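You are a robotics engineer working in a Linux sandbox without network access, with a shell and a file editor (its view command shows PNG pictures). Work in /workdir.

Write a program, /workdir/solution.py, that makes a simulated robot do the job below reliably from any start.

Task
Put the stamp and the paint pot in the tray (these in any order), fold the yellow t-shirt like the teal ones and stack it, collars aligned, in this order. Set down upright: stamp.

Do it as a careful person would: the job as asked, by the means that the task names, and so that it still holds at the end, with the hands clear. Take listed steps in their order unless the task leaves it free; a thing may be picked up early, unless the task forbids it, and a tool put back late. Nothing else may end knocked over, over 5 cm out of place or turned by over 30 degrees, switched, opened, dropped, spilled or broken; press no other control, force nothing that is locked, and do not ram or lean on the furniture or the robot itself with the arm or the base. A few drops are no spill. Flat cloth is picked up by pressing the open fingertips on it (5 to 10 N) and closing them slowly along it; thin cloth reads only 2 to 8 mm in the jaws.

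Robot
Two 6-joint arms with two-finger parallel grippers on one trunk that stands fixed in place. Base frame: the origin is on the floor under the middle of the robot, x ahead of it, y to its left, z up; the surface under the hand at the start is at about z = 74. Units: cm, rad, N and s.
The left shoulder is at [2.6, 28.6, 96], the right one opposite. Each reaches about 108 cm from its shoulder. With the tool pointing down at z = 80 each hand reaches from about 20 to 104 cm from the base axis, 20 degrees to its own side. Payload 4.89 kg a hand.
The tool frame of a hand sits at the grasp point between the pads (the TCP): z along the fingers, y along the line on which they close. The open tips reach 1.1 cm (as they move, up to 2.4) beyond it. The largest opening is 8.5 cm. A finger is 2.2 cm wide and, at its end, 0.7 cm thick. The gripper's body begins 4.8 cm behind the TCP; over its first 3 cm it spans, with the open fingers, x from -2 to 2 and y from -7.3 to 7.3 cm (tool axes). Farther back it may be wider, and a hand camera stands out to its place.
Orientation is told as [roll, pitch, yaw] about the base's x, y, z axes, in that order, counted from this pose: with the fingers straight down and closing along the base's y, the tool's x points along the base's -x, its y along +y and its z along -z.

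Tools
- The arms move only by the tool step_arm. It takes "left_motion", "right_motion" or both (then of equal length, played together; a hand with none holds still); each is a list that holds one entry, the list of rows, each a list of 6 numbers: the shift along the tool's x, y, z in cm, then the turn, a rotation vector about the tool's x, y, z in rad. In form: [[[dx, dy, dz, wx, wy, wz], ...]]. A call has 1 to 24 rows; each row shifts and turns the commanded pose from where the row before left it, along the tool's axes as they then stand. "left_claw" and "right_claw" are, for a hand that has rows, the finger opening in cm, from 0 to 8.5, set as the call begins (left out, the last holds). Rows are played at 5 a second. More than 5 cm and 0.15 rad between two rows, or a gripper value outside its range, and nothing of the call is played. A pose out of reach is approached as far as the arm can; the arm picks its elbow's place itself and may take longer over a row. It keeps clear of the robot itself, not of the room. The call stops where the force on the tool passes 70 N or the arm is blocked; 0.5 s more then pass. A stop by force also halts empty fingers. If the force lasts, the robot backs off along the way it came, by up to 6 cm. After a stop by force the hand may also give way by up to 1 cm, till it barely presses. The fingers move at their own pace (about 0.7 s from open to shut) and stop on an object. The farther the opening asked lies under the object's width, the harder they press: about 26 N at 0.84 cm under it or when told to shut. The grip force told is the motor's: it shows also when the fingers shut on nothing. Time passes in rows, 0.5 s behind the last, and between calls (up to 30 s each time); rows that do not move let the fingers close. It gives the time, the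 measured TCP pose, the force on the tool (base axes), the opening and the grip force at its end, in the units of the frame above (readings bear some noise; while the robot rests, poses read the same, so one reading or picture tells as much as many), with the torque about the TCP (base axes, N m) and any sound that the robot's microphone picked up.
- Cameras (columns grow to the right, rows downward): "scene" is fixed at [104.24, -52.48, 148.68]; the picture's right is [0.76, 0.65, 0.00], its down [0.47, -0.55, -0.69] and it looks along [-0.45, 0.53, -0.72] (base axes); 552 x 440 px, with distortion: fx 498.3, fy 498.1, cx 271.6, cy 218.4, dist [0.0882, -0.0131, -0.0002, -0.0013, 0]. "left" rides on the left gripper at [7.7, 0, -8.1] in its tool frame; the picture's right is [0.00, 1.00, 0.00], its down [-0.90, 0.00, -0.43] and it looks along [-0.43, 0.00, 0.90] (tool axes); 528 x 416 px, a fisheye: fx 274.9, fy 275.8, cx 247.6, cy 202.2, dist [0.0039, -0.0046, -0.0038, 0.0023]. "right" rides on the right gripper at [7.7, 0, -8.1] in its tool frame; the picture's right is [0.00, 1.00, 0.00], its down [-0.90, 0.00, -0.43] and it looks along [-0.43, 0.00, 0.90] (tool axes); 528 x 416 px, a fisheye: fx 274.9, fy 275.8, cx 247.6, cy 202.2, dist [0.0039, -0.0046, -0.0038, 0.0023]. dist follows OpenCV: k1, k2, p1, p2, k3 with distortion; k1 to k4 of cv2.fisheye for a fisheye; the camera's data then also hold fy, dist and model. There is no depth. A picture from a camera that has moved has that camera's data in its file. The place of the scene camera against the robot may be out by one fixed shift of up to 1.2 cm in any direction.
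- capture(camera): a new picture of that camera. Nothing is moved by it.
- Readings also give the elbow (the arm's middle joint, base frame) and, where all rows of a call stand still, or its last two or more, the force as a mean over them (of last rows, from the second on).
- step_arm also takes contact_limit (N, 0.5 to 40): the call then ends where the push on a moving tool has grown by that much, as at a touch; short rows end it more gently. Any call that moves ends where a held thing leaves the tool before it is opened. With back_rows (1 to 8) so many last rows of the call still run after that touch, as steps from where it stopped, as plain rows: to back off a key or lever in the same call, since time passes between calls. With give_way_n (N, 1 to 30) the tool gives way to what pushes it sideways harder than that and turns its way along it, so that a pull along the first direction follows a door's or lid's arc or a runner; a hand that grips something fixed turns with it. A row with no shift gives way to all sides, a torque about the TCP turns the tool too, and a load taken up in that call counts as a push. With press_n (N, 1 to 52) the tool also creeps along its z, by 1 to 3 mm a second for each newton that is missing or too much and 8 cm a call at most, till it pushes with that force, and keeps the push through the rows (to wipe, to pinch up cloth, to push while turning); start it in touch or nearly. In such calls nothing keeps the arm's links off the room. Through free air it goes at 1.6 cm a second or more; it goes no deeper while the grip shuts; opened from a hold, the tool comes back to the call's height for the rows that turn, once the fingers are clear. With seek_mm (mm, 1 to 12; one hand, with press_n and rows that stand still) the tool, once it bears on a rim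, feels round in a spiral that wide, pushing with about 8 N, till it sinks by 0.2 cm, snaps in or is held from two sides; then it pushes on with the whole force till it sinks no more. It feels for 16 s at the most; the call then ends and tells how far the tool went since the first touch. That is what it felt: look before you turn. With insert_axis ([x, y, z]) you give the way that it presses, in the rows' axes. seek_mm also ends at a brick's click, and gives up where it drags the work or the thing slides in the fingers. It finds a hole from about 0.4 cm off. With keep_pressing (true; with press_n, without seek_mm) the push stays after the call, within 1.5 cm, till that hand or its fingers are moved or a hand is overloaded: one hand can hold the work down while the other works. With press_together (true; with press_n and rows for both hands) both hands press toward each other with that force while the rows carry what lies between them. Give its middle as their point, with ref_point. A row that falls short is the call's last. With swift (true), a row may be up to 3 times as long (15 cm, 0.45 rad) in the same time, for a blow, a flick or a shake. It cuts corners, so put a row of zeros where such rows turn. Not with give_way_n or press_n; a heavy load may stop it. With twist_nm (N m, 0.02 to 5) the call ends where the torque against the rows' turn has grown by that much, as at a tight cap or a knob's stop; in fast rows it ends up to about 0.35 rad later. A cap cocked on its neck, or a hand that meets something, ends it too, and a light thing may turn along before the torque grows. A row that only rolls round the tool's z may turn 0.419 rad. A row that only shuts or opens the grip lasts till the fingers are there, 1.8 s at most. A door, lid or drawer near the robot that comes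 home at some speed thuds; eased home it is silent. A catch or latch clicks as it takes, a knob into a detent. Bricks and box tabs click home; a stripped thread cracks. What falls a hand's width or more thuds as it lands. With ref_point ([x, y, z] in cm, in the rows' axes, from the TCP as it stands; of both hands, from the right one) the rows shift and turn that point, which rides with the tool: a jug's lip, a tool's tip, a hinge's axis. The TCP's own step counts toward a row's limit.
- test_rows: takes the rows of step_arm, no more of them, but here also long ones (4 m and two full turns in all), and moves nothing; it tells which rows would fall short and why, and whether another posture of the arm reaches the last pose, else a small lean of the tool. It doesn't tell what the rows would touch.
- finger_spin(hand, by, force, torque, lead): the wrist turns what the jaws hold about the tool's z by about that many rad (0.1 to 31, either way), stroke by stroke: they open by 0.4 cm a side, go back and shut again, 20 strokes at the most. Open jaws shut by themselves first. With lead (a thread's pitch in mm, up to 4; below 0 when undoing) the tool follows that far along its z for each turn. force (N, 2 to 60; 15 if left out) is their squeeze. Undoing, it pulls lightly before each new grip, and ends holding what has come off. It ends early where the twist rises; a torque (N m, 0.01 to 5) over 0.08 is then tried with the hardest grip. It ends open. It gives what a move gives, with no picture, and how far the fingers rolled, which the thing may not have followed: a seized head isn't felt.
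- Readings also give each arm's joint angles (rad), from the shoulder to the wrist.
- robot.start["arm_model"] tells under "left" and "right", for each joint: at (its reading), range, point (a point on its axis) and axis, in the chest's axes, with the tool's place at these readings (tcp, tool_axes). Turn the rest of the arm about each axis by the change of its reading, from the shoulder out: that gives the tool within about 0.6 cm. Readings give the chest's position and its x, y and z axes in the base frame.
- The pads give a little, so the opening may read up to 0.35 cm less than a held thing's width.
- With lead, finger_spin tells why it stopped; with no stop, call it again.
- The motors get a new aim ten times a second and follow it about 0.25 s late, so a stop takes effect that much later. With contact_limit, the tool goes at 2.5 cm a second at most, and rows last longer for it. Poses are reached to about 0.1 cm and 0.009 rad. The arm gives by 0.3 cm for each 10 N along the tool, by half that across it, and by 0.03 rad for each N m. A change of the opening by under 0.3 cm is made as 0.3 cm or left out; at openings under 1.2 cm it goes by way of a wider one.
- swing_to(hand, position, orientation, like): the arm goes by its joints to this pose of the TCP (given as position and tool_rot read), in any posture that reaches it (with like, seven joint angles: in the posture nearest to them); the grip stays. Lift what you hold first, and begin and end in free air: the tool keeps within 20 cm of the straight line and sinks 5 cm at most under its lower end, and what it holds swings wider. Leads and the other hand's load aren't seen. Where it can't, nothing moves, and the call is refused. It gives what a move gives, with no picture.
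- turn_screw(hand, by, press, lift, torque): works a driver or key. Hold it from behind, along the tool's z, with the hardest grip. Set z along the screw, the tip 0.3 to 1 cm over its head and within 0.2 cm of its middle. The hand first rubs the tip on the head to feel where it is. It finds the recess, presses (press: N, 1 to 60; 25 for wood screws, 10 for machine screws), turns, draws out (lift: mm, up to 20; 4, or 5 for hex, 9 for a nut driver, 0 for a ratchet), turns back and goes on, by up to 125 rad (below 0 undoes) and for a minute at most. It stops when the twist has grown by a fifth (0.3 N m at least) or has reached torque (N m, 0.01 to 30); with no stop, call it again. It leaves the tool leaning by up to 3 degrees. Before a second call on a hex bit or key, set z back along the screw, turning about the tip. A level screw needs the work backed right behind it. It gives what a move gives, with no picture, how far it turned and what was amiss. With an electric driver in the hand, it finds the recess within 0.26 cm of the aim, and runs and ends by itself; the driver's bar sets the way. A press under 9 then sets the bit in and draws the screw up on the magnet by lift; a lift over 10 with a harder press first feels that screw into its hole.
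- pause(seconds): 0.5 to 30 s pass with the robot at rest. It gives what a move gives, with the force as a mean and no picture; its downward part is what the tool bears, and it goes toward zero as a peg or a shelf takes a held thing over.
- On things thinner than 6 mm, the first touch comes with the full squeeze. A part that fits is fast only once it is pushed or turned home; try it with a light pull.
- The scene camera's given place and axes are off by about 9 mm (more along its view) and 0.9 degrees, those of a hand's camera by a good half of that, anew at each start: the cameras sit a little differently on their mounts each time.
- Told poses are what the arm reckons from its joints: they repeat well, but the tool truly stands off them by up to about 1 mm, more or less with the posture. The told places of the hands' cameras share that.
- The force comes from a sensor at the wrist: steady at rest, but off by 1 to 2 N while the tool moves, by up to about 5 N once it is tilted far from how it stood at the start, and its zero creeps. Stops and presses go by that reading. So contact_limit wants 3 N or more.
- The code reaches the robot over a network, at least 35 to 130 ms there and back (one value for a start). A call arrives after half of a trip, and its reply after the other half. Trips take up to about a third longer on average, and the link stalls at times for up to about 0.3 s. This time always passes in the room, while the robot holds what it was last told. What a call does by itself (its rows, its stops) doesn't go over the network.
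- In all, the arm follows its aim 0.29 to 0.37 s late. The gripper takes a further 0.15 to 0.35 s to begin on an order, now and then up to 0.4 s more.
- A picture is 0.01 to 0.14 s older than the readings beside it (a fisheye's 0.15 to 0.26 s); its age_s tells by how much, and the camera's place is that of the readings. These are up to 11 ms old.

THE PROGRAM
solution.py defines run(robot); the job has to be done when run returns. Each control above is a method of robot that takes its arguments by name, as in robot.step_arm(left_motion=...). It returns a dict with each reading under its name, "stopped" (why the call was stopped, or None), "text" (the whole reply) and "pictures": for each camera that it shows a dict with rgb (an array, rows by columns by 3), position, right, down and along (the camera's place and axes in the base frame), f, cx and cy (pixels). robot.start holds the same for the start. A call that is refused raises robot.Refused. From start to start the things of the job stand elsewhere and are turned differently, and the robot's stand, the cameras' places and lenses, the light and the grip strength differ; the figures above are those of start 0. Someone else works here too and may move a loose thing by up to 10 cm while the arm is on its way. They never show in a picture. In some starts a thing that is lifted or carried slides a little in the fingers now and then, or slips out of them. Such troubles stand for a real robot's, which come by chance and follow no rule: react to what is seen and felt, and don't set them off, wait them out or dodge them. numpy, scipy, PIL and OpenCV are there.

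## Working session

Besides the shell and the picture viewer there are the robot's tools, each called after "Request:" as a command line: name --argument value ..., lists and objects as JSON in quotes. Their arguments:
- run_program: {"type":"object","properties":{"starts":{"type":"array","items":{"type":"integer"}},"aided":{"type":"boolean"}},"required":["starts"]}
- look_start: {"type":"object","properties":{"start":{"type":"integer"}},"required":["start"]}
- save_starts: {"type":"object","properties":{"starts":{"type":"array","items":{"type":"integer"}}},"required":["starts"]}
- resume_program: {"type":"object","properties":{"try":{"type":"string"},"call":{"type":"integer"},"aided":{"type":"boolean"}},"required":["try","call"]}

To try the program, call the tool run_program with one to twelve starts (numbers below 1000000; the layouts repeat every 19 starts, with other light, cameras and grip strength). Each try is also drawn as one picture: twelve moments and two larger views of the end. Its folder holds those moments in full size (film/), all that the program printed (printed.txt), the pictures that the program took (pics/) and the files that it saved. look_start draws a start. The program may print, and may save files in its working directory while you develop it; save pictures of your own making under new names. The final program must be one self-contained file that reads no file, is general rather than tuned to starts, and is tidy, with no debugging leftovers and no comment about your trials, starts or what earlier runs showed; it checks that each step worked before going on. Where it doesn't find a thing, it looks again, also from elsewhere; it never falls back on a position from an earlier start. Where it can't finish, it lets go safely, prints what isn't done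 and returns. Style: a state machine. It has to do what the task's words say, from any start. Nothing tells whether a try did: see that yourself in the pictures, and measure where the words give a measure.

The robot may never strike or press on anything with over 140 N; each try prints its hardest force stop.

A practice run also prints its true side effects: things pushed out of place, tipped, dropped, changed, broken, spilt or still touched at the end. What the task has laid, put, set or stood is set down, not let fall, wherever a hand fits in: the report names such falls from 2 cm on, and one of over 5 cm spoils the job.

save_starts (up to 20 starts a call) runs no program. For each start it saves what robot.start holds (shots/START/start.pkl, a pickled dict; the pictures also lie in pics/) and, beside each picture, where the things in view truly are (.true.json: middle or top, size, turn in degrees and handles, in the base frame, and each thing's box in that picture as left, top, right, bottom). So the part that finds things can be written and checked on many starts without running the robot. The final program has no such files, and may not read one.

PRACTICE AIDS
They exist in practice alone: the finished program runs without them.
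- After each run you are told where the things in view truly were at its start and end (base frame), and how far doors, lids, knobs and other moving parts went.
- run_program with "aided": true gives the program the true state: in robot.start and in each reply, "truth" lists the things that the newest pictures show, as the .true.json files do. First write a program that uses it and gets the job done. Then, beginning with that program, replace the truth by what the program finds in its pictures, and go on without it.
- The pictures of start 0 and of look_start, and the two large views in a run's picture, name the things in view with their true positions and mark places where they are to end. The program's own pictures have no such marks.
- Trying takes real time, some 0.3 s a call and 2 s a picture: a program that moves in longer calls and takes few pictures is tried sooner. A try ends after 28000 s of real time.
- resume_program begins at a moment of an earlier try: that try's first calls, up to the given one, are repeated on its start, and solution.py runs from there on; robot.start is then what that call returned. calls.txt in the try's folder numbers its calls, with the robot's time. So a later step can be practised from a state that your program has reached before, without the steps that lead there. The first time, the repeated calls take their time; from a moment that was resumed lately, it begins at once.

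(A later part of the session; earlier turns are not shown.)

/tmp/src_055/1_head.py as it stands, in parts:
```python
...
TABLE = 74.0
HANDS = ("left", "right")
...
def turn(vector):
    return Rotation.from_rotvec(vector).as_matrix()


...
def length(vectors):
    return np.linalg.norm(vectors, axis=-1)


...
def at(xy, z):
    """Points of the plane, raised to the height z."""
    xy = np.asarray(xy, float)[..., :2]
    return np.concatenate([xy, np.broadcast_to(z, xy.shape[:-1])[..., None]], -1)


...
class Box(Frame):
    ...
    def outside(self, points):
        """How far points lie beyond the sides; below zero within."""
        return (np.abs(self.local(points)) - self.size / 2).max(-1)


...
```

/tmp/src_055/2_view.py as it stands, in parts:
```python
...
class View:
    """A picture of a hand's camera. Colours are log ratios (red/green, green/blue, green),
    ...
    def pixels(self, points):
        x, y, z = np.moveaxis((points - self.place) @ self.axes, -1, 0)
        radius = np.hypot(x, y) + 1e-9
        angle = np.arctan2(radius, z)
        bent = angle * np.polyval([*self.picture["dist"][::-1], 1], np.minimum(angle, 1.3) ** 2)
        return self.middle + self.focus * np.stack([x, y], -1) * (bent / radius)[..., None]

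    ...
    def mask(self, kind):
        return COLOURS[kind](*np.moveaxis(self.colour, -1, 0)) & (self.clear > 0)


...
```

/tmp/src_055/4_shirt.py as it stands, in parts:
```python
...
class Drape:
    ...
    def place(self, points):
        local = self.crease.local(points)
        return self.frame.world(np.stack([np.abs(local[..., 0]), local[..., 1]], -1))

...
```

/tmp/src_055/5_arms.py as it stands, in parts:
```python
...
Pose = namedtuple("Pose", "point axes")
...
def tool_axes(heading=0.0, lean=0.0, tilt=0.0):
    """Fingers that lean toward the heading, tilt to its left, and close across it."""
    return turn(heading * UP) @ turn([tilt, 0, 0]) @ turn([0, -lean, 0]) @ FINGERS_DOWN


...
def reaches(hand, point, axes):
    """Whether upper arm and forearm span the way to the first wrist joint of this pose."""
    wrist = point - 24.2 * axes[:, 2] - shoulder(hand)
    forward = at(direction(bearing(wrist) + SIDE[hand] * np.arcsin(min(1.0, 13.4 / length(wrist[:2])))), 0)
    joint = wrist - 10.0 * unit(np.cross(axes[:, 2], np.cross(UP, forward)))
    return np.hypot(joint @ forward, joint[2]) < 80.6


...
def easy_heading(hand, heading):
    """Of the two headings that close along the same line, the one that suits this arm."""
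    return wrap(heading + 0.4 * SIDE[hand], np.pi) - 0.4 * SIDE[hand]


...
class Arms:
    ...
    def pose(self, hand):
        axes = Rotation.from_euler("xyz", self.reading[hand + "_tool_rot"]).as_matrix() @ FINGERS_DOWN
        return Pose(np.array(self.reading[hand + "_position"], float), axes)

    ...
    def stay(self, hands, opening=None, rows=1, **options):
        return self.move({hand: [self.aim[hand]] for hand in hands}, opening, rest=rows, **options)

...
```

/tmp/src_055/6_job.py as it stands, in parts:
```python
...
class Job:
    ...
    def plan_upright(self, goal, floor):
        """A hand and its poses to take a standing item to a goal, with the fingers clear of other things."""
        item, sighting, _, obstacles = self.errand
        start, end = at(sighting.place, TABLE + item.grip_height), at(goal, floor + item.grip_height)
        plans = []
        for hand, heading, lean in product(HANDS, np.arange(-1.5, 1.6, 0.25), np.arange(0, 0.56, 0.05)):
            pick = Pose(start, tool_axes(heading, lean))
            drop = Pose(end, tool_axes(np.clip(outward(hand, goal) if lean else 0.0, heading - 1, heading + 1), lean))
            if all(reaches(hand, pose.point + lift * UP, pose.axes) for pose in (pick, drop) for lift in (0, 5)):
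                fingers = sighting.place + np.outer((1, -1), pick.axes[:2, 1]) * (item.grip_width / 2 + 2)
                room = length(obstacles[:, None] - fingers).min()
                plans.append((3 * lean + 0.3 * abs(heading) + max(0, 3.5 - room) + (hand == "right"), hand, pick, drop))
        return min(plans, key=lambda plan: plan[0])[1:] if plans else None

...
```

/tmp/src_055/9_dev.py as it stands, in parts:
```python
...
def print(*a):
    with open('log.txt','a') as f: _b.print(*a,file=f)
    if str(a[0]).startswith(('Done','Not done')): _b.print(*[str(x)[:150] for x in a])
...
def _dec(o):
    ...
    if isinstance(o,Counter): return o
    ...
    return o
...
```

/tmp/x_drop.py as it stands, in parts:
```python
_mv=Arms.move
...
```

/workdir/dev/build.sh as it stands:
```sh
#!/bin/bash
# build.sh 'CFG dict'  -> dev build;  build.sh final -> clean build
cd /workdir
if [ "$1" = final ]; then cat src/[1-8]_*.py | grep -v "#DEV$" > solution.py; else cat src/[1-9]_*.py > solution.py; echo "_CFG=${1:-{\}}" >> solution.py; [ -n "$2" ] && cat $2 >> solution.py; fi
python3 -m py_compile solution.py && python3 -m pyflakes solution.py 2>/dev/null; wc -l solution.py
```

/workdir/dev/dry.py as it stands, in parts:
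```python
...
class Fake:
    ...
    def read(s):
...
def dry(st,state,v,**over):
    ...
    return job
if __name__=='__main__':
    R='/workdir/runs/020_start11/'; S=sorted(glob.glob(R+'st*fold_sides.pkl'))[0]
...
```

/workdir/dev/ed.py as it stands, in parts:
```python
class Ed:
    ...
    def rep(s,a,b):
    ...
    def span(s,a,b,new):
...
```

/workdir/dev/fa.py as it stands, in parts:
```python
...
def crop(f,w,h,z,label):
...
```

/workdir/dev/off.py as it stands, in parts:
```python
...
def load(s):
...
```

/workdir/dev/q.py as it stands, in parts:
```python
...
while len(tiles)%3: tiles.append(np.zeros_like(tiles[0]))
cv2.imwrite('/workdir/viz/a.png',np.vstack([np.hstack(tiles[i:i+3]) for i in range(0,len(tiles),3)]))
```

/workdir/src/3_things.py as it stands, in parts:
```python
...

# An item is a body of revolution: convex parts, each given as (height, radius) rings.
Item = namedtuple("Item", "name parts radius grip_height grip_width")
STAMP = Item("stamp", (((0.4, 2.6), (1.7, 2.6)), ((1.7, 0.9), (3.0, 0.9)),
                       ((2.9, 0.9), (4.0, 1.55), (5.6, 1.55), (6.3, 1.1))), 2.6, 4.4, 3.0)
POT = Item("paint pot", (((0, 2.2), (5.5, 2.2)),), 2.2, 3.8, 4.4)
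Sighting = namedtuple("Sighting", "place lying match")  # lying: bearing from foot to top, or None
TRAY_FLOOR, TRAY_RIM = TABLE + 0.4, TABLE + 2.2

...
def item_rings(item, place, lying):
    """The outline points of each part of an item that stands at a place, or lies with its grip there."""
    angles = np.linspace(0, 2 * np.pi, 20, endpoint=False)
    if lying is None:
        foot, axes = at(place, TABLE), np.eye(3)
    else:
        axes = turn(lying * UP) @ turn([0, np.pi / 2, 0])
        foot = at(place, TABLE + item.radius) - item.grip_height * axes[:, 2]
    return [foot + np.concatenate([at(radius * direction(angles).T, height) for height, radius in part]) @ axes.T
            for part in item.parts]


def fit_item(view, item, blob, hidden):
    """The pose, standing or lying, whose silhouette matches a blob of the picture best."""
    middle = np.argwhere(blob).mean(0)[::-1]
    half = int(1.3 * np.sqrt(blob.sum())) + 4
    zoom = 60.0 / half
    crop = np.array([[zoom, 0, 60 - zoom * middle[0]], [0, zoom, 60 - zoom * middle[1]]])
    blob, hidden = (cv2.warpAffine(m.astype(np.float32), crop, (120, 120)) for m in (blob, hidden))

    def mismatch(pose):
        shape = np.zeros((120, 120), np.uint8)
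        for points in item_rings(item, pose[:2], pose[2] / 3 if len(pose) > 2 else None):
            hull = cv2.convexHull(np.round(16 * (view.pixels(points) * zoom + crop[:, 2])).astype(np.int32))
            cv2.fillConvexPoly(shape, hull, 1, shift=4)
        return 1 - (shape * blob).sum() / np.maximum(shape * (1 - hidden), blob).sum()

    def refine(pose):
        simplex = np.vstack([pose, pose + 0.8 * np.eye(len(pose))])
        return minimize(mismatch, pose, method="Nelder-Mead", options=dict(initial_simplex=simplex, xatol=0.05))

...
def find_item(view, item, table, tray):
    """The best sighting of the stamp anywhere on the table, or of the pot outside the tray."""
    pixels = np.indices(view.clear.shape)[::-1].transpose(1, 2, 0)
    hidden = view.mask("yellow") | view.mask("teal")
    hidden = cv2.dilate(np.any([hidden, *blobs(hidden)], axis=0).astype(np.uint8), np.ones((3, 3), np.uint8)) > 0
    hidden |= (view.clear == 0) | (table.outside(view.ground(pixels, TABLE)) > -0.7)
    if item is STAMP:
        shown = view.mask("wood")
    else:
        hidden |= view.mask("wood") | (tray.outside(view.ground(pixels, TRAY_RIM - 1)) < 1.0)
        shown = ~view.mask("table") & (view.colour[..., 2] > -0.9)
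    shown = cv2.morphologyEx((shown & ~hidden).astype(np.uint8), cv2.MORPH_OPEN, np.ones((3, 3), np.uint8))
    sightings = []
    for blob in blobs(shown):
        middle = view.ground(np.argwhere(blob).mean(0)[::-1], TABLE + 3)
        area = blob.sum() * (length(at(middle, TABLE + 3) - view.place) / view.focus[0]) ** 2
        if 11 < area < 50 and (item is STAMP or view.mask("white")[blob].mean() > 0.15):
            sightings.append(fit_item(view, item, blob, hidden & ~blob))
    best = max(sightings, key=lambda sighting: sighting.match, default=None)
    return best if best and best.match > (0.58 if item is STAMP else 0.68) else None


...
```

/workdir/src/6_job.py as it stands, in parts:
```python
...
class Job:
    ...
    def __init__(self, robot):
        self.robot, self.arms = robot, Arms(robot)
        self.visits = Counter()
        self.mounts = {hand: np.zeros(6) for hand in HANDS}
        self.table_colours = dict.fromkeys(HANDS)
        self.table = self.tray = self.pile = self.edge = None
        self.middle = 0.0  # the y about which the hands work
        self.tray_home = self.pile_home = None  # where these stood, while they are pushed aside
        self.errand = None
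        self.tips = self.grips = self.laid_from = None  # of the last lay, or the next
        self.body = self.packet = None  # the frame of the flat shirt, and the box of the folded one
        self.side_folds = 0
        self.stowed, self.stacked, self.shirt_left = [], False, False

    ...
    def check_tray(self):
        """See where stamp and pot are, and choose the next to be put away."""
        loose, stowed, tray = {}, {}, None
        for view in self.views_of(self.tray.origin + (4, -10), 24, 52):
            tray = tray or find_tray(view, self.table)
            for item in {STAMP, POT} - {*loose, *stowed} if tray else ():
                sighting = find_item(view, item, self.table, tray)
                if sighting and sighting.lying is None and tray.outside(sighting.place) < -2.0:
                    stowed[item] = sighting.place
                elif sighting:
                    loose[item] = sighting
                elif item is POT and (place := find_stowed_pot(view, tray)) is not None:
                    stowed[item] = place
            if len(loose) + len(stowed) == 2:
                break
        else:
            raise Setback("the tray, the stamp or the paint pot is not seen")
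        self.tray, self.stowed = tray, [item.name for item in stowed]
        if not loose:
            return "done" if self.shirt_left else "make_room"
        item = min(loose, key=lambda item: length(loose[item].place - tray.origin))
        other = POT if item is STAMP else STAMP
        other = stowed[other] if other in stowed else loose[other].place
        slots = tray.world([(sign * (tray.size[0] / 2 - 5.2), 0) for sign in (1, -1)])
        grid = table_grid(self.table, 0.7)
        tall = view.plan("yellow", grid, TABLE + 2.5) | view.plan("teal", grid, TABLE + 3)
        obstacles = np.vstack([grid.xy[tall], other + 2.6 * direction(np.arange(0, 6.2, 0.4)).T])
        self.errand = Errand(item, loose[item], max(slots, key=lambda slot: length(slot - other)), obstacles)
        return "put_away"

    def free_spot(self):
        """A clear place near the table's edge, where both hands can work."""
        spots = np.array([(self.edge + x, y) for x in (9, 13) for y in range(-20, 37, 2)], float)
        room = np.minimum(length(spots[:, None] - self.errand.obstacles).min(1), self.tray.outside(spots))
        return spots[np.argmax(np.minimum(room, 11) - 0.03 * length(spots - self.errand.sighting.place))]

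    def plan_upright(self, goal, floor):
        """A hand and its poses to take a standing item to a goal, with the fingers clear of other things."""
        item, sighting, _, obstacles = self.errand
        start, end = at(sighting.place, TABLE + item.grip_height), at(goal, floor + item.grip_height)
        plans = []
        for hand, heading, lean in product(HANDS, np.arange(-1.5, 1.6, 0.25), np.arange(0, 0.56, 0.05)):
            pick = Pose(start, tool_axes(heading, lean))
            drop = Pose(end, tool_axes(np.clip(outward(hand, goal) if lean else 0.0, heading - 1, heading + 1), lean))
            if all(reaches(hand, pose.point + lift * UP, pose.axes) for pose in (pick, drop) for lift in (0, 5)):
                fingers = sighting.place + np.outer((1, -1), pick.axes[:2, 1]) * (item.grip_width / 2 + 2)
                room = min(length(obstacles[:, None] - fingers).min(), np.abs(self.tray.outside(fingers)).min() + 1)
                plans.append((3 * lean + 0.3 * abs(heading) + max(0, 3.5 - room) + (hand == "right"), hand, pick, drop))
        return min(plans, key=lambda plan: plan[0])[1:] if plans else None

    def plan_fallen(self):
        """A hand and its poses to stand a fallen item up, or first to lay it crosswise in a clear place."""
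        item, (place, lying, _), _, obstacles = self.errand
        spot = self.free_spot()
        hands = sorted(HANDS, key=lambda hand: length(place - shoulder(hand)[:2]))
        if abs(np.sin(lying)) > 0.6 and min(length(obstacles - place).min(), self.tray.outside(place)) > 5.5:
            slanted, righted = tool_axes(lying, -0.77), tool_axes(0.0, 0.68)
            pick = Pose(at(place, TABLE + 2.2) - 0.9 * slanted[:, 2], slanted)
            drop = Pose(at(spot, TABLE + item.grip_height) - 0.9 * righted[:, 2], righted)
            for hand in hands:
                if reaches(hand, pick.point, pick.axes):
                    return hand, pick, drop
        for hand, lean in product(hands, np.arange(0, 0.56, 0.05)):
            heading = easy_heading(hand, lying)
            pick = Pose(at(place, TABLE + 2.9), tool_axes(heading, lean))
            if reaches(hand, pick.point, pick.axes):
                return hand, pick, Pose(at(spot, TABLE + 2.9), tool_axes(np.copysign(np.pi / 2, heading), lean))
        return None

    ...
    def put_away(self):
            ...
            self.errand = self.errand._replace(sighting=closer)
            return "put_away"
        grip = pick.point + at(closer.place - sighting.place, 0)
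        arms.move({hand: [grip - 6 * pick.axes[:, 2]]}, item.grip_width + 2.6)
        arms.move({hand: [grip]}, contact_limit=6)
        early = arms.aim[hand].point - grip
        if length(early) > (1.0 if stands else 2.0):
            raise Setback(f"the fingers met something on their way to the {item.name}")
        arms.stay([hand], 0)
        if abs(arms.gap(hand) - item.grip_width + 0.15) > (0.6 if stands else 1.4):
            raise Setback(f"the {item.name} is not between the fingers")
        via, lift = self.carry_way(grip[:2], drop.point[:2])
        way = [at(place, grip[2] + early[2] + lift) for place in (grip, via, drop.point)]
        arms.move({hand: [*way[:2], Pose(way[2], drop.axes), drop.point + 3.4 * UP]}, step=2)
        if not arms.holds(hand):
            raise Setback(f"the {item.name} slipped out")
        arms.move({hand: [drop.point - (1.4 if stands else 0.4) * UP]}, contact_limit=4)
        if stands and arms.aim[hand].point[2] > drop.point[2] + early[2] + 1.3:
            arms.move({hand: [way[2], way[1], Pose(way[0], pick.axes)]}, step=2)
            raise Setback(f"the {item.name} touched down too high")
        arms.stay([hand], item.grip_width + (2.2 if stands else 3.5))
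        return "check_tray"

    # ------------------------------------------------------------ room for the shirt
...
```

```bash
cd /workdir && cat > /tmp/g1.py <<'E'
import sys,time; sys.argv=['x']; exec(open('/workdir/dev/dry.py').read().split("if __name__")[0])
tiles=[]
for R in sorted(glob.glob('/workdir/runs/056_*')):
    seen=set()
    for v in sorted(glob.glob(R+'/v*.pkl')):
        p,m,c,t=pickle.load(open(v,'rb'))
        for x in t:
            if x['name'] in('stamp','paint pot') and x.get('tilt',0)>10 and x['centre'][2]>70:
                view=View(p,m,c); key=(x['name'],round(x['centre'][0]),round(x['centre'][1]),round(view.place[0]/8),round(view.place[1]/8))
                if key in seen: continue
                seen.add(key); px=view.pixels(np.array(x['centre'],float)); d=length(view.place-x['centre']); h=275*5.5/d
                if not (h<px[0]<528-h and h<px[1]<416-h): continue
                M=np.array([[70/h,0,70-70/h*px[0]],[0,70/h,70-70/h*px[1]]]); im=cv2.warpAffine(p['rgb'],M,(140,140),flags=cv2.INTER_CUBIC)
                w=cv2.warpAffine(view.mask('wood').astype(np.uint8),M,(140,140),flags=cv2.INTER_NEAREST)
                cv2.drawContours(im,cv2.findContours(w,cv2.RETR_LIST,cv2.CHAIN_APPROX_NONE)[0],-1,(0,0,255),1)
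                cv2.putText(im,R.split('start')[1]+' '+v[-7:-4]+' t%d'%x['tilt'],(2,10),0,.35,(0,0,0)); tiles.append(im)
                if len(tiles)<3: print(x)
while len(tiles)%9: tiles.append(np.zeros((140,140,3),np.uint8))
cv2.imwrite('/workdir/viz/a.png',np.vstack([np.hstack(tiles[i:i+9]) for i in range(0,len(tiles),9)])[...,::-1]); print(len(tiles))
E
python3 /tmp/g1.py; grep -h "stopped:\|short" runs/056_start{3,8,9,11,13,15}/log.txt | cut -c1-260
```

```text
{'name': 'paint pot', 'centre': [74.8, 10.3, 76.5], 'size': [4.4, 4.4, 5.5], 'yaw': -171.0, 'tilt': 92, 'foot_top_z': [73.5, 79.5]}
{'name': 'stamp', 'centre': [82.3, 9.1, 78.2], 'size': [5.2, 5.2, 6.3], 'yaw': 107.0, 'tilt': 24, 'foot_top_z': [74.1, 82.3]}
27
put_away: a move was stopped: stopped in row 8 (left hand): the held thing left the tool; the commanded pose is now the measured one
put_away: a move was stopped: stopped in row 8 (left hand): the held thing left the tool; the commanded pose is now the measured one
put_away: a move was stopped: stopped in row 8 (left hand): the held thing left the tool; the commanded pose is now the measured one
   TEXT ['left hand out of reach, approached as far as the arm can: row 5 (row 5: joint 3 at its end (1 is at the shoulder); short by 1.1 cm and 0.07 rad)']
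letting go: the left hand fell short of its goal
   TEXT ['left hand out of reach, approached as far as the arm can: row 5 (row 5: joint 3 at its end (1 is at the shoulder); short by 0.9 cm and 0.052 rad)']
put_away: the left hand fell short of its goal
   TEXT ['left hand out of reach, approached as far as the arm can: row 5 (row 5: joint 3 at its end (1 is at the shoulder); short by 1.9 cm and 0.087 rad)']
put_away: the left hand fell short of its goal
   TEXT ['left hand out of reach, approached as far as the arm can: row 5 (row 5: joint 3 at its end (1 is at the shoulder); short by 1.7 cm and 0.0 rad)']
put_away: the left hand fell short of its goal
```

View /workdir/viz/a.png

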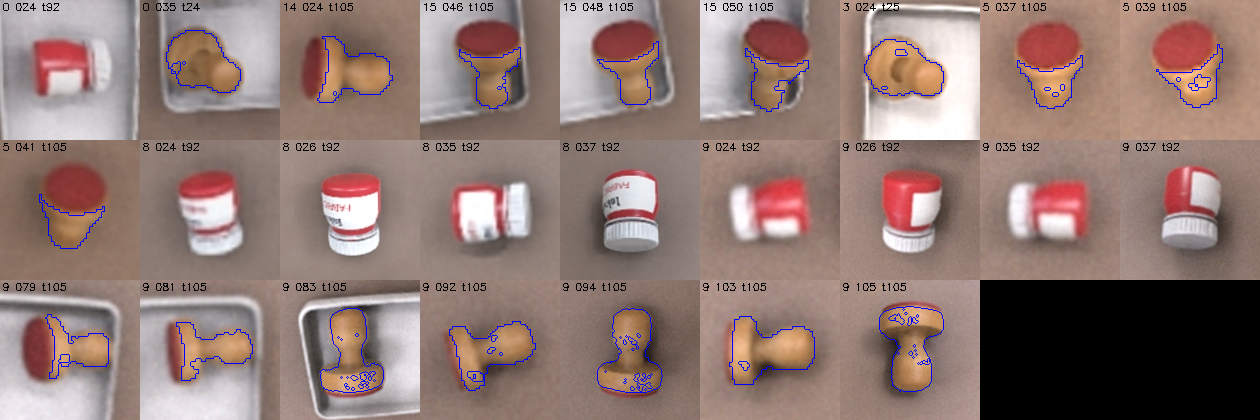

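```bash
cd /workdir && cat > /tmp/e1.py <<'E'
import sys; sys.path.insert(0,'/workdir/dev')
from ed import Ed
e=Ed('3_things.py')
e.span('# An item is a body','Sighting = ','''# An item is a body of revolution: convex parts, each given as (height, radius) rings.
# When it lies, its top end droops by an angle and its grip is at the lying height.
Item = namedtuple("Item", "name parts radius grip_height grip_width droop lying_height")
STAMP = Item("stamp", (((0.4, 2.6), (1.7, 2.6)), ((1.7, 0.9), (3.0, 0.9)),
                       ((2.9, 0.9), (4.0, 1.55), (5.6, 1.55), (6.3, 1.1))), 2.6, 4.4, 3.0, 0.26, 1.9)
POT = Item("paint pot", (((0, 2.2), (5.5, 2.2)),), 2.2, 3.8, 4.4, 0.0, 2.2)
''')
e.rep('turn([0, np.pi / 2, 0])\n        foot = at(place, TABLE + item.radius)','turn([0, np.pi / 2 + item.droop, 0])\n        foot = at(place, TABLE + item.lying_height)')
e.rep('''        shown = view.mask("wood")
''','''        hidden |= view.mask("red")  # its rubber face, or the pot
        shown = view.mask("wood")
''')
e.rep('if 11 < area < 50 and (item is STAMP or view.mask("white")[blob].mean() > 0.15):','if 7 < area < 50 and (item is STAMP or area > 11 and view.mask("white")[blob].mean() > 0.15):')
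e=Ed('6_job.py')
e.rep('''        self.errand = None
''','''        self.errand = None
        self.stamp_set_down = False
''')
e.rep('''                if sighting and sighting.lying is None and tray.outside(sighting.place) < -2.0:
''','''                if sighting and sighting.lying is None and tray.outside(sighting.place) < -3.2 and self.stamp_set_down:
''')
e.rep('''        start, end = at(sighting.place, TABLE + item.grip_height), at(goal, floor + item.grip_height)
''','''        height = item.grip_height + 0.8 * (self.tray.outside(sighting.place) < 6)  # fingertips above the tray's rim
        start, end = at(sighting.place, TABLE + height), at(goal, floor + height)
''')
e.rep('''                room = min(length(obstacles[:, None] - fingers).min(), np.abs(self.tray.outside(fingers)).min() + 1)
''','''                room = length(obstacles[:, None] - fingers).min()
''')
e.rep('pick = Pose(at(place, TABLE + 2.2) - 0.9','pick = Pose(at(place, TABLE + item.lying_height) - 0.9')
e.rep('''        for hand, lean in product(hands, np.arange(0, 0.56, 0.05)):
            heading = easy_heading(hand, lying)
            pick = Pose(at(place, TABLE + 2.9), tool_axes(heading, lean))
''','''        for tilt, hand, lean in product((0, 0.2, -0.2, 0.4, -0.4), hands, np.arange(0, 0.56, 0.05)):
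            heading = easy_heading(hand, lying)
            pick = Pose(at(place, TABLE + 2.9), tool_axes(heading, lean, tilt))
''')
e.rep('''        arms.stay([hand], 0)
        if abs(arms.gap''','''        arms.stay([hand], 0)
        self.stamp_set_down &= item is not STAMP
        if abs(arms.gap''')
e.rep('''(2.2 if stands else 3.5))
''','''(2.2 if stands else 3.5))
        self.stamp_set_down |= item is STAMP and stands
''')
E
python3 /tmp/e1.py && dev/build.sh && cat > /tmp/g2.py <<'E'
import sys,time; sys.argv=['x']; exec(open('/workdir/dev/dry.py').read().split("if __name__")[0])
good=[]
for R in sorted(glob.glob('/workdir/runs/056_*')):
    J=_dec(pickle.load(open(sorted(glob.glob(R+'/st*check_tray.pkl'))[0],'rb'))['job']); seen=set()
    for v in sorted(glob.glob(R+'/v*.pkl')):
        if int(v[-7:-4])<12: continue
        p,m,c,t=pickle.load(open(v,'rb'))
        for x in t:
            if x['name']=='stamp' and x['centre'][2]>70:
                view=View(p,m,c); key=(round(x['centre'][0]),round(x['centre'][1]),round(view.place[0]/8),round(view.place[1]/8))
                if key in seen: continue
                seen.add(key); s=find_item(view,STAMP,J['table'],J['tray'])
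                if x.get('tilt',0)>10: print(R[-2:],v[-7:-4],x['tilt'],x['centre'],s and (s.place.round(1),s.lying and round(np.degrees(s.lying)),round(s.match,2)))
                elif s: good.append((length(s.place-x['centre'][:2]),s.lying is not None,s.match))
                else: print('   none',R[-2:],v[-7:-4],view.pixels(np.array(x['centre'],float)))
print(len(good),np.percentile(np.array(good,float),(0,50,90,100),axis=0).round(2).tolist())
E
python3 /tmp/g2.py
```

```text
1732 solution.py
t0 035 24 [82.3, 9.1, 78.2] (array([83.5, 10.3]), 54, np.float64(0.77))
   none 11 037 [416.1 303.9]
   none 11 049 [372.5 311.7]
14 024 105 [106.1, 23.6, 76.1] (array([106.5,  24.7]), 71, np.float64(0.83))
15 046 105 [88.3, 29.4, 76.4] (array([87.2, 29.9]), 167, np.float64(0.59))
15 048 105 [88.3, 29.4, 76.4] (array([88.3, 29.5]), None, np.float64(0.58))
15 050 105 [88.3, 29.4, 76.4] (array([89.4, 30. ]), 10, np.float64(0.59))
   none 17 037 [546.6  63.6]
t3 024 25 [71.6, 39.8, 78.2] (array([72.1, 39.4]), None, np.float64(0.75))
t3 026 25 [71.6, 39.8, 78.2] (array([71.5, 41. ]), None, np.float64(0.83))
t3 037 25 [71.6, 39.8, 78.2] (array([71.7, 40.4]), None, np.float64(0.77))
t5 037 105 [92.0, 10.8, 76.1] (array([91.6, 10.9]), None, np.float64(0.75))
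t5 039 105 [92.0, 10.8, 76.1] None
t5 041 105 [92.0, 10.8, 76.1] (array([93.5, 10.9]), 3, np.float64(0.68))
   none t8 048 [116.7 286.5]
   none t9 026 [ 70.2 316.6]
t9 079 105 [75.3, 33.9, 76.5] (array([74.8, 32.7]), -103, np.float64(0.6))
t9 081 105 [75.3, 33.9, 76.5] None
t9 083 105 [75.3, 33.9, 76.5] (array([75.4, 35. ]), 87, np.float64(0.87))
t9 092 105 [76.7, 12.8, 76.1] (array([76.3, 14.2]), 102, np.float64(0.84))
t9 094 105 [76.7, 12.8, 76.1] (array([76.5, 14.1]), 103, np.float64(0.9))
t9 103 105 [71.7, 0.5, 76.1] (array([71.8,  2. ]), 84, np.float64(0.89))
t9 105 105 [71.7, 0.5, 76.1] (array([71.7,  1.7]), 85, np.float64(0.92))
70 [[0.03, 0.0, 0.7], [0.21, 0.0, 0.93], [0.49, 0.0, 0.96], [1.87, 1.0, 0.97]]
```

```bash
cd /workdir && cat > /tmp/e2.py <<'E'
import sys; sys.path.insert(0,'/workdir/dev')
from ed import Ed
e=Ed('3_things.py')
e.rep('''        hidden |= view.mask("red")  # its rubber face, or the pot
''','')
e.rep('''STAMP = Item("stamp", (((0.4, 2.6), (1.7, 2.6)), ((1.7, 0.9), (3.0, 0.9)),
''','''RUBBER = ((0, 2.45), (0.4, 2.45))  # the stamp's red face
STAMP = Item("stamp", (RUBBER, ((0.4, 2.6), (1.7, 2.6)), ((1.7, 0.9), (3.0, 0.9)),
''')
e.span('    blob, hidden = (cv2.warpAffine','    def refine','''    blob, hidden, red = (cv2.warpAffine(mask.astype(np.float32), crop, (120, 120))
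                         for mask in (blob, hidden, view.mask("red")))

    def mismatch(pose):
        shape = np.zeros((120, 120), np.uint8)
        parts = zip(item.parts, item_rings(item, pose[:2], pose[2] / 3 if len(pose) > 2 else None))
        for part, points in sorted(parts, key=lambda entry: -length(entry[1].mean(0) - view.place)):
            hull = cv2.convexHull(np.round(16 * (view.pixels(points) * zoom + crop[:, 2])).astype(np.int32))
            cv2.fillConvexPoly(shape, hull, 2 if part is RUBBER else 1, shift=4)
        hits = blob[shape == 1].sum() + (red * (1 - hidden))[shape == 2].sum()
        return 1 - hits / np.maximum((shape > 0) * (1 - hidden), blob).sum()

''')
E
python3 /tmp/e2.py && dev/build.sh && python3 /tmp/g2.py | grep -v none
```

```text
1735 solution.py
t0 035 24 [82.3, 9.1, 78.2] (array([82.6,  8.8]), None, np.float64(0.72))
14 024 105 [106.1, 23.6, 76.1] (array([106.5,  24.7]), 73, np.float64(0.84))
15 046 105 [88.3, 29.4, 76.4] (array([89.5, 29.7]), 12, np.float64(0.74))
15 048 105 [88.3, 29.4, 76.4] (array([89.4, 29.8]), 13, np.float64(0.73))
15 050 105 [88.3, 29.4, 76.4] (array([89.5, 30. ]), 16, np.float64(0.75))
t3 024 25 [71.6, 39.8, 78.2] (array([72.1, 39.4]), None, np.float64(0.75))
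t3 026 25 [71.6, 39.8, 78.2] (array([71.4, 41.3]), None, np.float64(0.81))
t3 037 25 [71.6, 39.8, 78.2] (array([71.7, 40.4]), None, np.float64(0.77))
t5 037 105 [92.0, 10.8, 76.1] (array([93.3, 10.9]), 2, np.float64(0.86))
t5 039 105 [92.0, 10.8, 76.1] None
t5 041 105 [92.0, 10.8, 76.1] (array([93.4, 10.9]), 2, np.float64(0.83))
t9 079 105 [75.3, 33.9, 76.5] (array([75.3, 35.3]), 92, np.float64(0.7))
t9 081 105 [75.3, 33.9, 76.5] (array([75.1, 35.3]), 95, np.float64(0.62))
t9 083 105 [75.3, 33.9, 76.5] (array([75.3, 35.1]), 87, np.float64(0.84))
t9 092 105 [76.7, 12.8, 76.1] (array([76.3, 14.2]), 102, np.float64(0.78))
t9 094 105 [76.7, 12.8, 76.1] (array([76.5, 14.3]), 102, np.float64(0.87))
t9 103 105 [71.7, 0.5, 76.1] (array([71.8,  2. ]), 82, np.float64(0.83))
t9 105 105 [71.7, 0.5, 76.1] (array([71.7,  1.8]), 85, np.float64(0.89))
70 [[0.04, 0.0, 0.7], [0.21, 0.0, 0.92], [0.5, 0.0, 0.96], [1.04, 0.0, 0.97]]
```

```bash
cd /workdir && dev/build.sh "{'stop':['make_room'],'real':500}" /tmp/x_drop.py
```

```text
1748 solution.py
```

Request:
run_program --starts '[0,3,5,13,14,15,17]' --aided true

```text
start 0: the program ran to its end; ended at 177 s after 109 calls; force stops 0; side effects: none; picture: runs/057_start0/film.png
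truly, at the start (base frame, cm): stamp middle [85.9, -7.9, 77.1], turned 109.0 degrees; tray top [77.3, 10.6, 74.4], turned -85.0 degrees; paint pot middle [76.7, -4.3, 76.7], turned 123.0 degrees; yellow t-shirt middle [88.8, -23.2, 77.0], its own corners (two of the hem, then the upper outer ends) [[81.1, -21.0, 74.2], [87.6, -26.1, 74.5], [87.4, -31.8, 74.1], [83.5, -14.2, 74.1]], the middle of its top edge [98.7, -25.9, 74.9], 18% lying open; tray middle [77.3, 10.6, 75.1], turned -85.0 degrees; folded teal t-shirt middle [87.2, -50.3, 77.1], turned -60.0 degrees; folded teal t-shirt middle [88.4, -50.4, 75.0], turned -62.0 degrees
truly, at the end (base frame, cm): stamp middle [83.7, 7.4, 77.4], turned 89.0 degrees; tray top [77.3, 10.6, 74.4], turned -85.0 degrees; paint pot middle [72.8, 4.8, 78.9], turned 158.0 degrees; yellow t-shirt middle [88.8, -23.2, 77.0], its own corners (two of the hem, then the upper outer ends) [[81.1, -21.0, 74.2], [87.6, -26.1, 74.5], [87.4, -31.8, 74.1], [83.5, -14.2, 74.1]], the middle of its top edge [98.7, -25.9, 74.9], 18% lying open; tray middle [77.3, 10.6, 75.1], turned -85.0 degrees
Not done: the stamp is not in the tray; the yellow t-shirt is not folded and stacked neatly

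start 3: the program ran to its end; ended at 146 s after 81 calls; force stops 0; side effects: none; picture: runs/057_start3/film.png
truly, at the start (base frame, cm): stamp middle [71.4, 20.8, 77.1], turned -14.0 degrees; tray top [76.0, 42.0, 74.4], turned -90.0 degrees; paint pot middle [82.2, 19.0, 76.7], turned 34.0 degrees; yellow t-shirt middle [81.6, -7.6, 77.0], its own corners (two of the hem, then the upper outer ends) [[74.0, -4.9, 74.2], [80.3, -10.4, 74.5], [79.8, -16.0, 74.1], [76.8, 1.7, 74.1]], the middle of its top edge [91.3, -10.8, 74.9], 18% lying open; tray middle [76.0, 42.0, 75.1], turned -90.0 degrees; folded teal t-shirt middle [77.5, -34.8, 77.1], turned -77.0 degrees; folded teal t-shirt middle [78.9, -34.6, 75.0], turned -79.0 degrees
truly, at the end (base frame, cm): stamp middle [72.9, 42.2, 77.5], turned -98.0 degrees; tray top [77.3, 42.1, 74.4], turned -90.0 degrees; paint pot middle [82.0, 42.1, 77.1], turned 51.0 degrees; yellow t-shirt middle [81.6, -7.6, 77.0], its own corners (two of the hem, then the upper outer ends) [[74.0, -4.9, 74.2], [80.3, -10.4, 74.5], [79.8, -16.0, 74.1], [76.8, 1.7, 74.1]], the middle of its top edge [91.3, -10.8, 74.9], 18% lying open; folded teal t-shirt middle [77.5, -34.8, 77.1], turned -77.0 degrees; folded teal t-shirt middle [78.9, -34.6, 75.0], turned -79.0 degrees; tray middle [77.3, 42.1, 75.1], turned -90.0 degrees
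Not done: the yellow t-shirt is not folded and stacked neatly

start 5: the program ran to its end; ended at 189 s after 103 calls; force stops 0; side effects: none; picture: runs/057_start5/film.png
truly, at the start (base frame, cm): stamp middle [82.2, -8.1, 77.1], turned 162.0 degrees; tray top [76.0, 22.0, 74.4], turned -90.0 degrees; paint pot middle [91.1, 1.3, 76.7], turned -12.0 degrees; yellow t-shirt middle [82.6, -26.3, 77.0], its own corners (two of the hem, then the upper outer ends) [[74.7, -25.2, 74.2], [81.9, -29.3, 74.4], [82.5, -35.0, 74.1], [76.0, -18.2, 74.1]], the middle of its top edge [92.8, -27.5, 74.9], 18% lying open; folded teal t-shirt middle [75.1, -56.6, 77.1], turned -82.0 degrees; folded teal t-shirt middle [76.5, -56.6, 75.0], turned -84.0 degrees; tray middle [76.0, 22.0, 75.1], turned -90.0 degrees
truly, at the end (base frame, cm): stamp middle [79.6, 22.2, 77.5], turned 27.0 degrees; tray top [74.9, 21.9, 74.4], turned -90.0 degrees; paint pot middle [70.5, 22.0, 77.1], turned 75.0 degrees; yellow t-shirt middle [82.6, -26.3, 77.0], its own corners (two of the hem, then the upper outer ends) [[74.7, -25.2, 74.2], [81.9, -29.3, 74.4], [82.5, -35.0, 74.1], [76.0, -18.2, 74.1]], the middle of its top edge [92.8, -27.5, 74.9], 18% lying open; tray middle [74.9, 21.9, 75.1], turned -90.0 degrees; folded teal t-shirt middle [75.1, -56.6, 77.1], turned -82.0 degrees; folded teal t-shirt middle [76.5, -56.6, 75.0], turned -84.0 degrees
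Not done: the yellow t-shirt is not folded and stacked neatly

start 13: the program ran to its end; ended at 172 s after 92 calls; force stops 0; side effects: none; picture: runs/057_start13/film.png
truly, at the start (base frame, cm): stamp middle [85.0, 9.2, 77.1], turned -30.0 degrees; tray top [86.0, 32.0, 74.4], turned -90.0 degrees; paint pot middle [76.0, -5.7, 76.7], turned -142.0 degrees; yellow t-shirt middle [92.5, -16.2, 77.0], its own corners (two of the hem, then the upper outer ends) [[85.9, -11.6, 74.2], [90.4, -18.5, 74.5], [88.4, -23.8, 74.1], [90.3, -5.9, 74.1]], the middle of its top edge [100.9, -21.9, 74.9], 18% lying open; tray middle [86.0, 32.0, 75.1], turned -90.0 degrees; folded teal t-shirt middle [97.1, -43.6, 77.1], turned -92.0 degrees; folded teal t-shirt middle [98.0, -44.6, 75.0], turned -95.0 degrees
truly, at the end (base frame, cm): stamp middle [90.5, 32.1, 77.5], turned 143.0 degrees; tray top [86.0, 32.0, 74.4], turned -90.0 degrees; paint pot middle [81.9, 31.8, 77.1], turned -137.0 degrees; yellow t-shirt middle [92.5, -16.2, 77.0], its own corners (two of the hem, then the upper outer ends) [[85.9, -11.6, 74.2], [90.4, -18.5, 74.5], [88.4, -23.8, 74.1], [90.3, -5.9, 74.1]], the middle of its top edge [100.9, -21.9, 74.9], 18% lying open; tray middle [86.0, 32.0, 75.1], turned -90.0 degrees
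Not done: the yellow t-shirt is not folded and stacked neatly

start 14: the program ran to its end; ended at 186 s after 93 calls; force stops 0; side effects: none; picture: runs/057_start14/film.png
truly, at the start (base frame, cm): stamp middle [90.9, 16.0, 77.1], turned 140.0 degrees; tray top [86.0, 37.0, 74.4], turned -90.0 degrees; paint pot middle [77.1, 13.4, 76.7], turned -137.0 degrees; yellow t-shirt middle [93.1, -10.1, 77.0], its own corners (two of the hem, then the upper outer ends) [[86.1, -6.2, 74.2], [91.3, -12.6, 74.5], [89.9, -18.1, 74.1], [89.9, -0.1, 74.1]], the middle of its top edge [102.1, -14.9, 74.9], 17% lying open; tray middle [86.0, 37.0, 75.1], turned -90.0 degrees; folded teal t-shirt middle [91.6, -42.9, 77.1], turned -92.0 degrees; folded teal t-shirt middle [92.5, -43.9, 75.0], turned -94.0 degrees
truly, at the end (base frame, cm): stamp middle [81.3, 37.6, 77.5], turned 59.0 degrees; tray top [86.0, 37.5, 74.4], turned -90.0 degrees; paint pot middle [90.7, 37.4, 77.1], turned -136.0 degrees; yellow t-shirt middle [93.1, -10.1, 77.0], its own corners (two of the hem, then the upper outer ends) [[86.1, -6.2, 74.2], [91.3, -12.6, 74.5], [89.9, -18.1, 74.1], [89.9, -0.1, 74.1]], the middle of its top edge [102.1, -14.9, 74.9], 17% lying open; tray middle [86.0, 37.5, 75.1], turned -90.0 degrees
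Not done: the yellow t-shirt is not folded and stacked neatly

start 15: the program ran to its end; ended at 145 s after 81 calls; force stops 0; side effects: none; picture: runs/057_start15/film.png
truly, at the start (base frame, cm): stamp middle [69.9, 31.3, 77.1], turned -113.0 degrees; tray top [87.7, 22.7, 74.4], turned 13.0 degrees; paint pot middle [71.6, 18.0, 76.7], turned -120.0 degrees; yellow t-shirt middle [88.7, -6.3, 77.0], its own corners (two of the hem, then the upper outer ends) [[82.2, -1.5, 74.2], [86.5, -8.5, 74.5], [84.3, -13.8, 74.1], [86.9, 4.1, 74.1]], the middle of its top edge [96.9, -12.3, 74.9], 18% lying open
truly, at the end (base frame, cm): stamp middle [86.8, 27.2, 77.5], turned -79.0 degrees; tray top [87.7, 22.7, 74.4], turned 12.0 degrees; paint pot middle [88.7, 18.2, 77.1], turned -119.0 degrees; yellow t-shirt middle [88.7, -6.3, 77.0], its own corners (two of the hem, then the upper outer ends) [[82.2, -1.5, 74.2], [86.5, -8.5, 74.5], [84.3, -13.8, 74.1], [86.9, 4.1, 74.1]], the middle of its top edge [96.9, -12.3, 74.9], 18% lying open; folded teal t-shirt middle [82.3, -38.5, 77.1], turned -64.0 degrees; folded teal t-shirt middle [83.6, -38.7, 75.0], turned -67.0 degrees
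Not done: the yellow t-shirt is not folded and stacked neatly

start 17: the program ran to its end; ended at 98 s after 59 calls; force stops 0; side effects: none; picture: runs/057_start17/film.png
truly, at the start (base frame, cm): stamp middle [74.1, 12.0, 77.1], turned 46.0 degrees; tray top [76.0, 42.0, 74.4], turned -90.0 degrees; paint pot middle [85.6, 12.4, 76.7], turned 37.0 degrees; yellow t-shirt middle [80.4, -4.4, 77.0], its own corners (two of the hem, then the upper outer ends) [[72.8, -2.0, 74.2], [79.2, -7.2, 74.5], [78.8, -12.9, 74.1], [75.4, 4.8, 74.1]], the middle of its top edge [90.2, -7.4, 74.9], 18% lying open; tray middle [76.0, 42.0, 75.1], turned -90.0 degrees; folded teal t-shirt middle [79.5, -36.1, 77.1], turned -94.0 degrees; folded teal t-shirt middle [80.4, -37.3, 75.0], turned -97.0 degrees
truly, at the end (base frame, cm): stamp middle [71.4, 42.1, 77.5], turned 47.0 degrees; tray top [75.9, 42.3, 74.4], turned -88.0 degrees; paint pot middle [81.3, 42.5, 77.1], turned 51.0 degrees; yellow t-shirt middle [80.4, -4.4, 77.0], its own corners (two of the hem, then the upper outer ends) [[72.8, -2.0, 74.2], [79.2, -7.2, 74.5], [78.8, -12.9, 74.1], [75.4, 4.8, 74.1]], the middle of its top edge [90.2, -7.4, 74.9], 18% lying open; folded teal t-shirt middle [79.5, -36.1, 77.1], turned -94.0 degrees; tray middle [75.9, 42.3, 75.1], turned -88.0 degrees; folded teal t-shirt middle [80.4, -37.3, 75.0], turned -97.0 degrees
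Not done: the yellow t-shirt is not folded and stacked neatly
```

```bash
cd /workdir && python3 /tmp/dr.py runs/057_*
```

```text
0: @11[s(86,-8) p(77,-4)] P~0.93!TEST_DROP @22[s(86,-8) p(73,5)] S~0.92!TEST_DROP @37[s(89,-5)t105 p(73,5)] P~0.92!t_is_no_longer_w Sly-48~0.82!nd_fell_short_of @61[s(84,7)t80 p(73,5)] Sly150~0.59 S~0.62 Sly155~0.62 S~0.61 Sly155~0.63 S~0.60 Sly155~0.63 S~0.61 Sly152~0.63 S~0.62!_no_longer_where Sly152~0.58 S~0.60!_no_longer_where
13: @11[s(85,9) p(76,-6)] S~0.94!TEST_DROP @22[s(77,21)t105 p(76,-6)] Sly178~0.75 @32[s(77,12)t105 p(76,-6)] Sly87~0.75 @43[s(81,16)t105 p(76,-6)] Sly90~0.72 @54[s(80,14) p(76,-6)] S~0.93 @65[s(90,32) p(76,-6)] P~0.91!TEST_DROP @77[s(90,32) p(80,24)] P~0.96 @87[s(90,32) p(82,32)]
14: @11[s(91,16) p(77,13)] S~0.95!TEST_DROP @22[s(91,39)t105 p(77,13)] Sly92~0.73!d_fell_short_of_ @35[s(78,-15)t105 p(77,13)] P~0.93!TEST_DROP @46[s(78,-15)t105 p(85,29)] P~0.96 @56[s(78,-15)t105 p(91,37)] Sly87~0.83 @67[s(75,-20) p(91,37)] S~0.87!_not_between_the @77[s(77,-12) p(91,37)] S~0.90 @88[s(81,38) p(91,37)]
15: @11[s(70,31) p(72,18)] P~0.93!TEST_DROP @22[s(70,31) p(77,18)] P~0.94 @32[s(70,31) p(89,18)] S~0.87!TEST_DROP @44[s(89,27)t105 p(89,18)] Sly18~0.72 @54[s(72,15)t105 p(89,18)] Sly90~0.83 @65[s(70,16) p(89,18)] S~0.92 @76[s(87,27) p(89,18)]
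17: @11[s(74,12) p(86,12)] S~0.95!TEST_DROP @22[s(73,34) p(86,12)] S~0.95 @32[s(72,42) p(86,12)] P~0.93!TEST_DROP @44[s(72,42) p(84,35)] P~0.94 @54[s(71,42) p(81,42)]
3: @11[s(71,21) p(82,19)] S~0.95!TEST_DROP @22[s(71,44)t105 p(82,19)] Sly91~0.76 @32[s(67,23)t105 p(82,19)] Sly103~0.84 @43[s(70,24) p(82,19)] S~0.94 @54[s(73,42) p(82,19)] P~0.93!TEST_DROP @66[s(73,42) p(80,32)] P~0.94 @76[s(73,42) p(82,42)]
5: @11[s(82,-8) p(91,1)] P~0.89!TEST_DROP @22[s(82,-8) p(77,10)t92] Ply-91~0.90 @32[s(82,-8) p(70,4)] P~0.94 @43[s(82,-8) p(72,22)] S~0.93!TEST_DROP @55[s(82,24)t105 p(72,22)] Sly91~0.74 @65[s(70,2)t105 p(70,22)] Sly58~0.81!topped:_stopped_ @77[s(70,5)t105 p(70,22)] Sly44~0.82 @87[s(70,4) p(70,22)] S~0.90 @98[s(80,22) p(70,22)]
```

```bash
cd /workdir && grep -B7 "fell short" runs/057_start0/log.txt runs/057_start14/log.txt | cut -d- -f2- | cut -c1-200; python3 - <<'E'
import cv2,numpy as np,glob,pickle
R='runs/057_start0'
vs=sorted(glob.glob(R+'/v*.pkl'))
pick=[v for v in vs if int(v[-7:-4]) in (24,26,39,41,43,63,65,67)]
print(pick)
ims=[pickle.load(open(v,'rb'))[0]['rgb'][60:330,100:420] for v in pick[:8]]
while len(ims)%4: ims.append(ims[-1]*0)
cv2.imwrite('viz/a.png',np.vstack([np.hstack(ims[i:i+4]) for i in range(0,len(ims),4)])[...,::-1])
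E
```

```text
 == put_away @51 t=85 real 85 
  #52 [89 +3.5 r2] l [ 56.1  34.  106. ] F[ 0.2 -0.3 -0.4] g8.52 r [89.6 -6.3 87. ] F[-0.3 -0.8  0.2] g8.52 
  #54 [91 +2.0 r1] r [89.8 -6.1 82.9] F[-0.4 -0.6  0.7] g5.6 
  #55 [94 +3.1 r2] r [89.8 -6.1 76.9] F[-0.8 -1.2  1.4] g5.6 contact_limit 
  #56 [96 +2.2 r2] r [89.8 -6.1 76.9] F[-0.5 -0.9  1.4] g2.96 
  #57 [99 +2.8 r2] r [84.4  6.6 80.7] F[ 0.  -1.   0.5] g2.96 
   TEXT ['right hand out of reach, approached as far as the arm can: row 10 (row 10: joint 3 at its end (1 is at the shoulder); short by 1.0 cm and 0.0 rad)']
runs/057_start0/log.txt:put_away: the right hand fell short of its goal
-
  #25 [42 +4.2 r3] l [91.  40.5 86.9] F[-0.1  0.6  1. ] g8.51 r [ 56.  -34.  105.9] F[ 0.1 -1.1  0.4] g8.51 
  #27 [44 +1.9 r1] l [90.8 40.1 83. ] F[-0.7 -0.3  0.4] g5.63 
  #28 [47 +3.1 r2] l [90.8 40.1 76.9] F[-0.6  0.2  0.5] g5.63 contact_limit 
  #29 [48 +1.6 r1] l [90.8 40.1 76.9] F[-0.7  0.3  0.8] g2.96 
  #30 [54 +5.5 r5] l [82.6  4.4 86.4] F[-1.   0.1 -0.4] g2.96 
  #31 [57 +3.3 r4] l [ 78.1 -14.2  86.4] F[-1.1  0.1 -0.6] g2.96 
   TEXT ['left hand out of reach, approached as far as the arm can: row 11 (row 11: joint 3 at its end (1 is at the shoulder); short by 2.0 cm and 0.0 rad)']
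runs/057_start14/log.txt:put_away: the left hand fell short of its goal
['runs/057_start0/v024.pkl', 'runs/057_start0/v026.pkl', 'runs/057_start0/v039.pkl', 'runs/057_start0/v041.pkl', 'runs/057_start0/v043.pkl', 'runs/057_start0/v063.pkl', 'runs/057_start0/v065.pkl', 'runs/057_start0/v067.pkl']
```

View /workdir/viz/a.png

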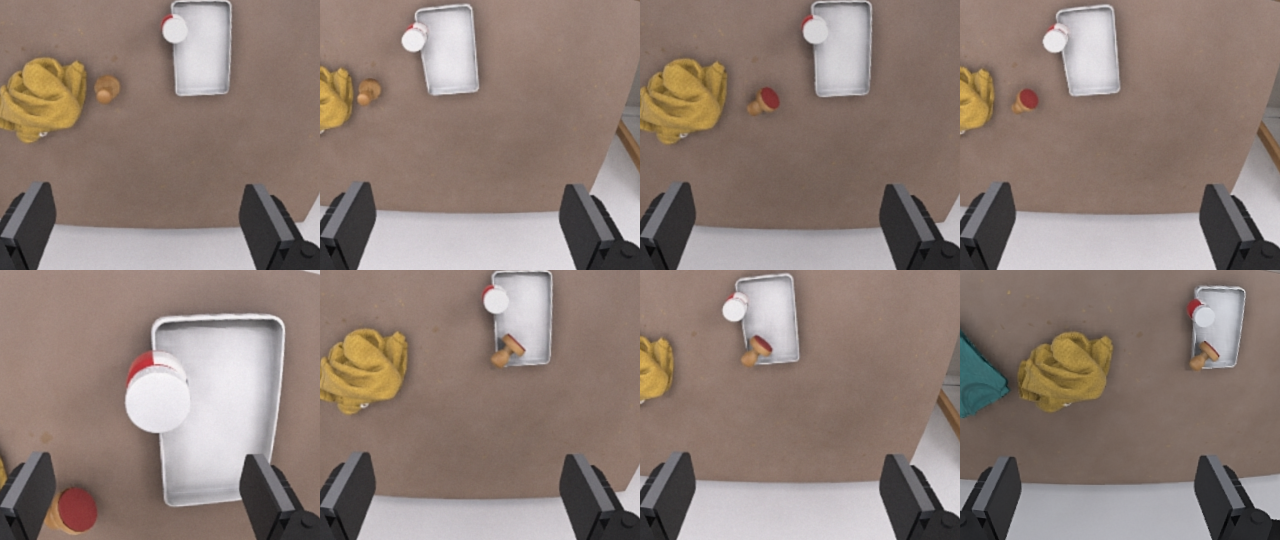

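```bash
cd /workdir && cat > /tmp/e3.py <<'E'
import sys; sys.path.insert(0,'/workdir/dev')
from ed import Ed
e=Ed('6_job.py')
e.span('    def free_spot(self):','    def plan_upright','''    def free_spot(self, hands=HANDS):
        """A clear place near the table's edge, where these hands can work."""
        spots = np.array([(self.edge + x, y) for x in (9, 13) for y in range(-20, 37, 2)], float)
        room = np.minimum(length(spots[:, None] - self.errand.obstacles).min(1), self.tray.outside(spots))
        easy = [all(reaches(hand, at(spot, TABLE + 8), tool_axes()) for hand in hands) for spot in spots]
        return spots[np.argmax(np.minimum(room, 11) - 0.03 * length(spots - self.errand.sighting.place) + easy)]

''')
E
sed -i 's/for hand in hands) for spot in spots\]/for hand in hands) for spot in spots]/' /tmp/e3.py
cat > /tmp/r1.py <<'E'
import sys,time; sys.argv=['x']; exec(open('/workdir/dev/dry.py').read().split("if __name__")[0])
for edge in (58,63,68):
  for x in (9,13):
    print(edge+x,[ [y for y in range(-20,37,2) if reaches(h,np.array([edge+x,y,TABLE+8.]),tool_axes())][::1][i] for h,i in (('left',0),('right',-1))])
E
python3 /tmp/r1.py
```

```text
67 [-20, 24]
71 [-20, 20]
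72 [-20, 20]
76 [-16, 16]
77 [-14, 14]
81 [-8, 8]
```

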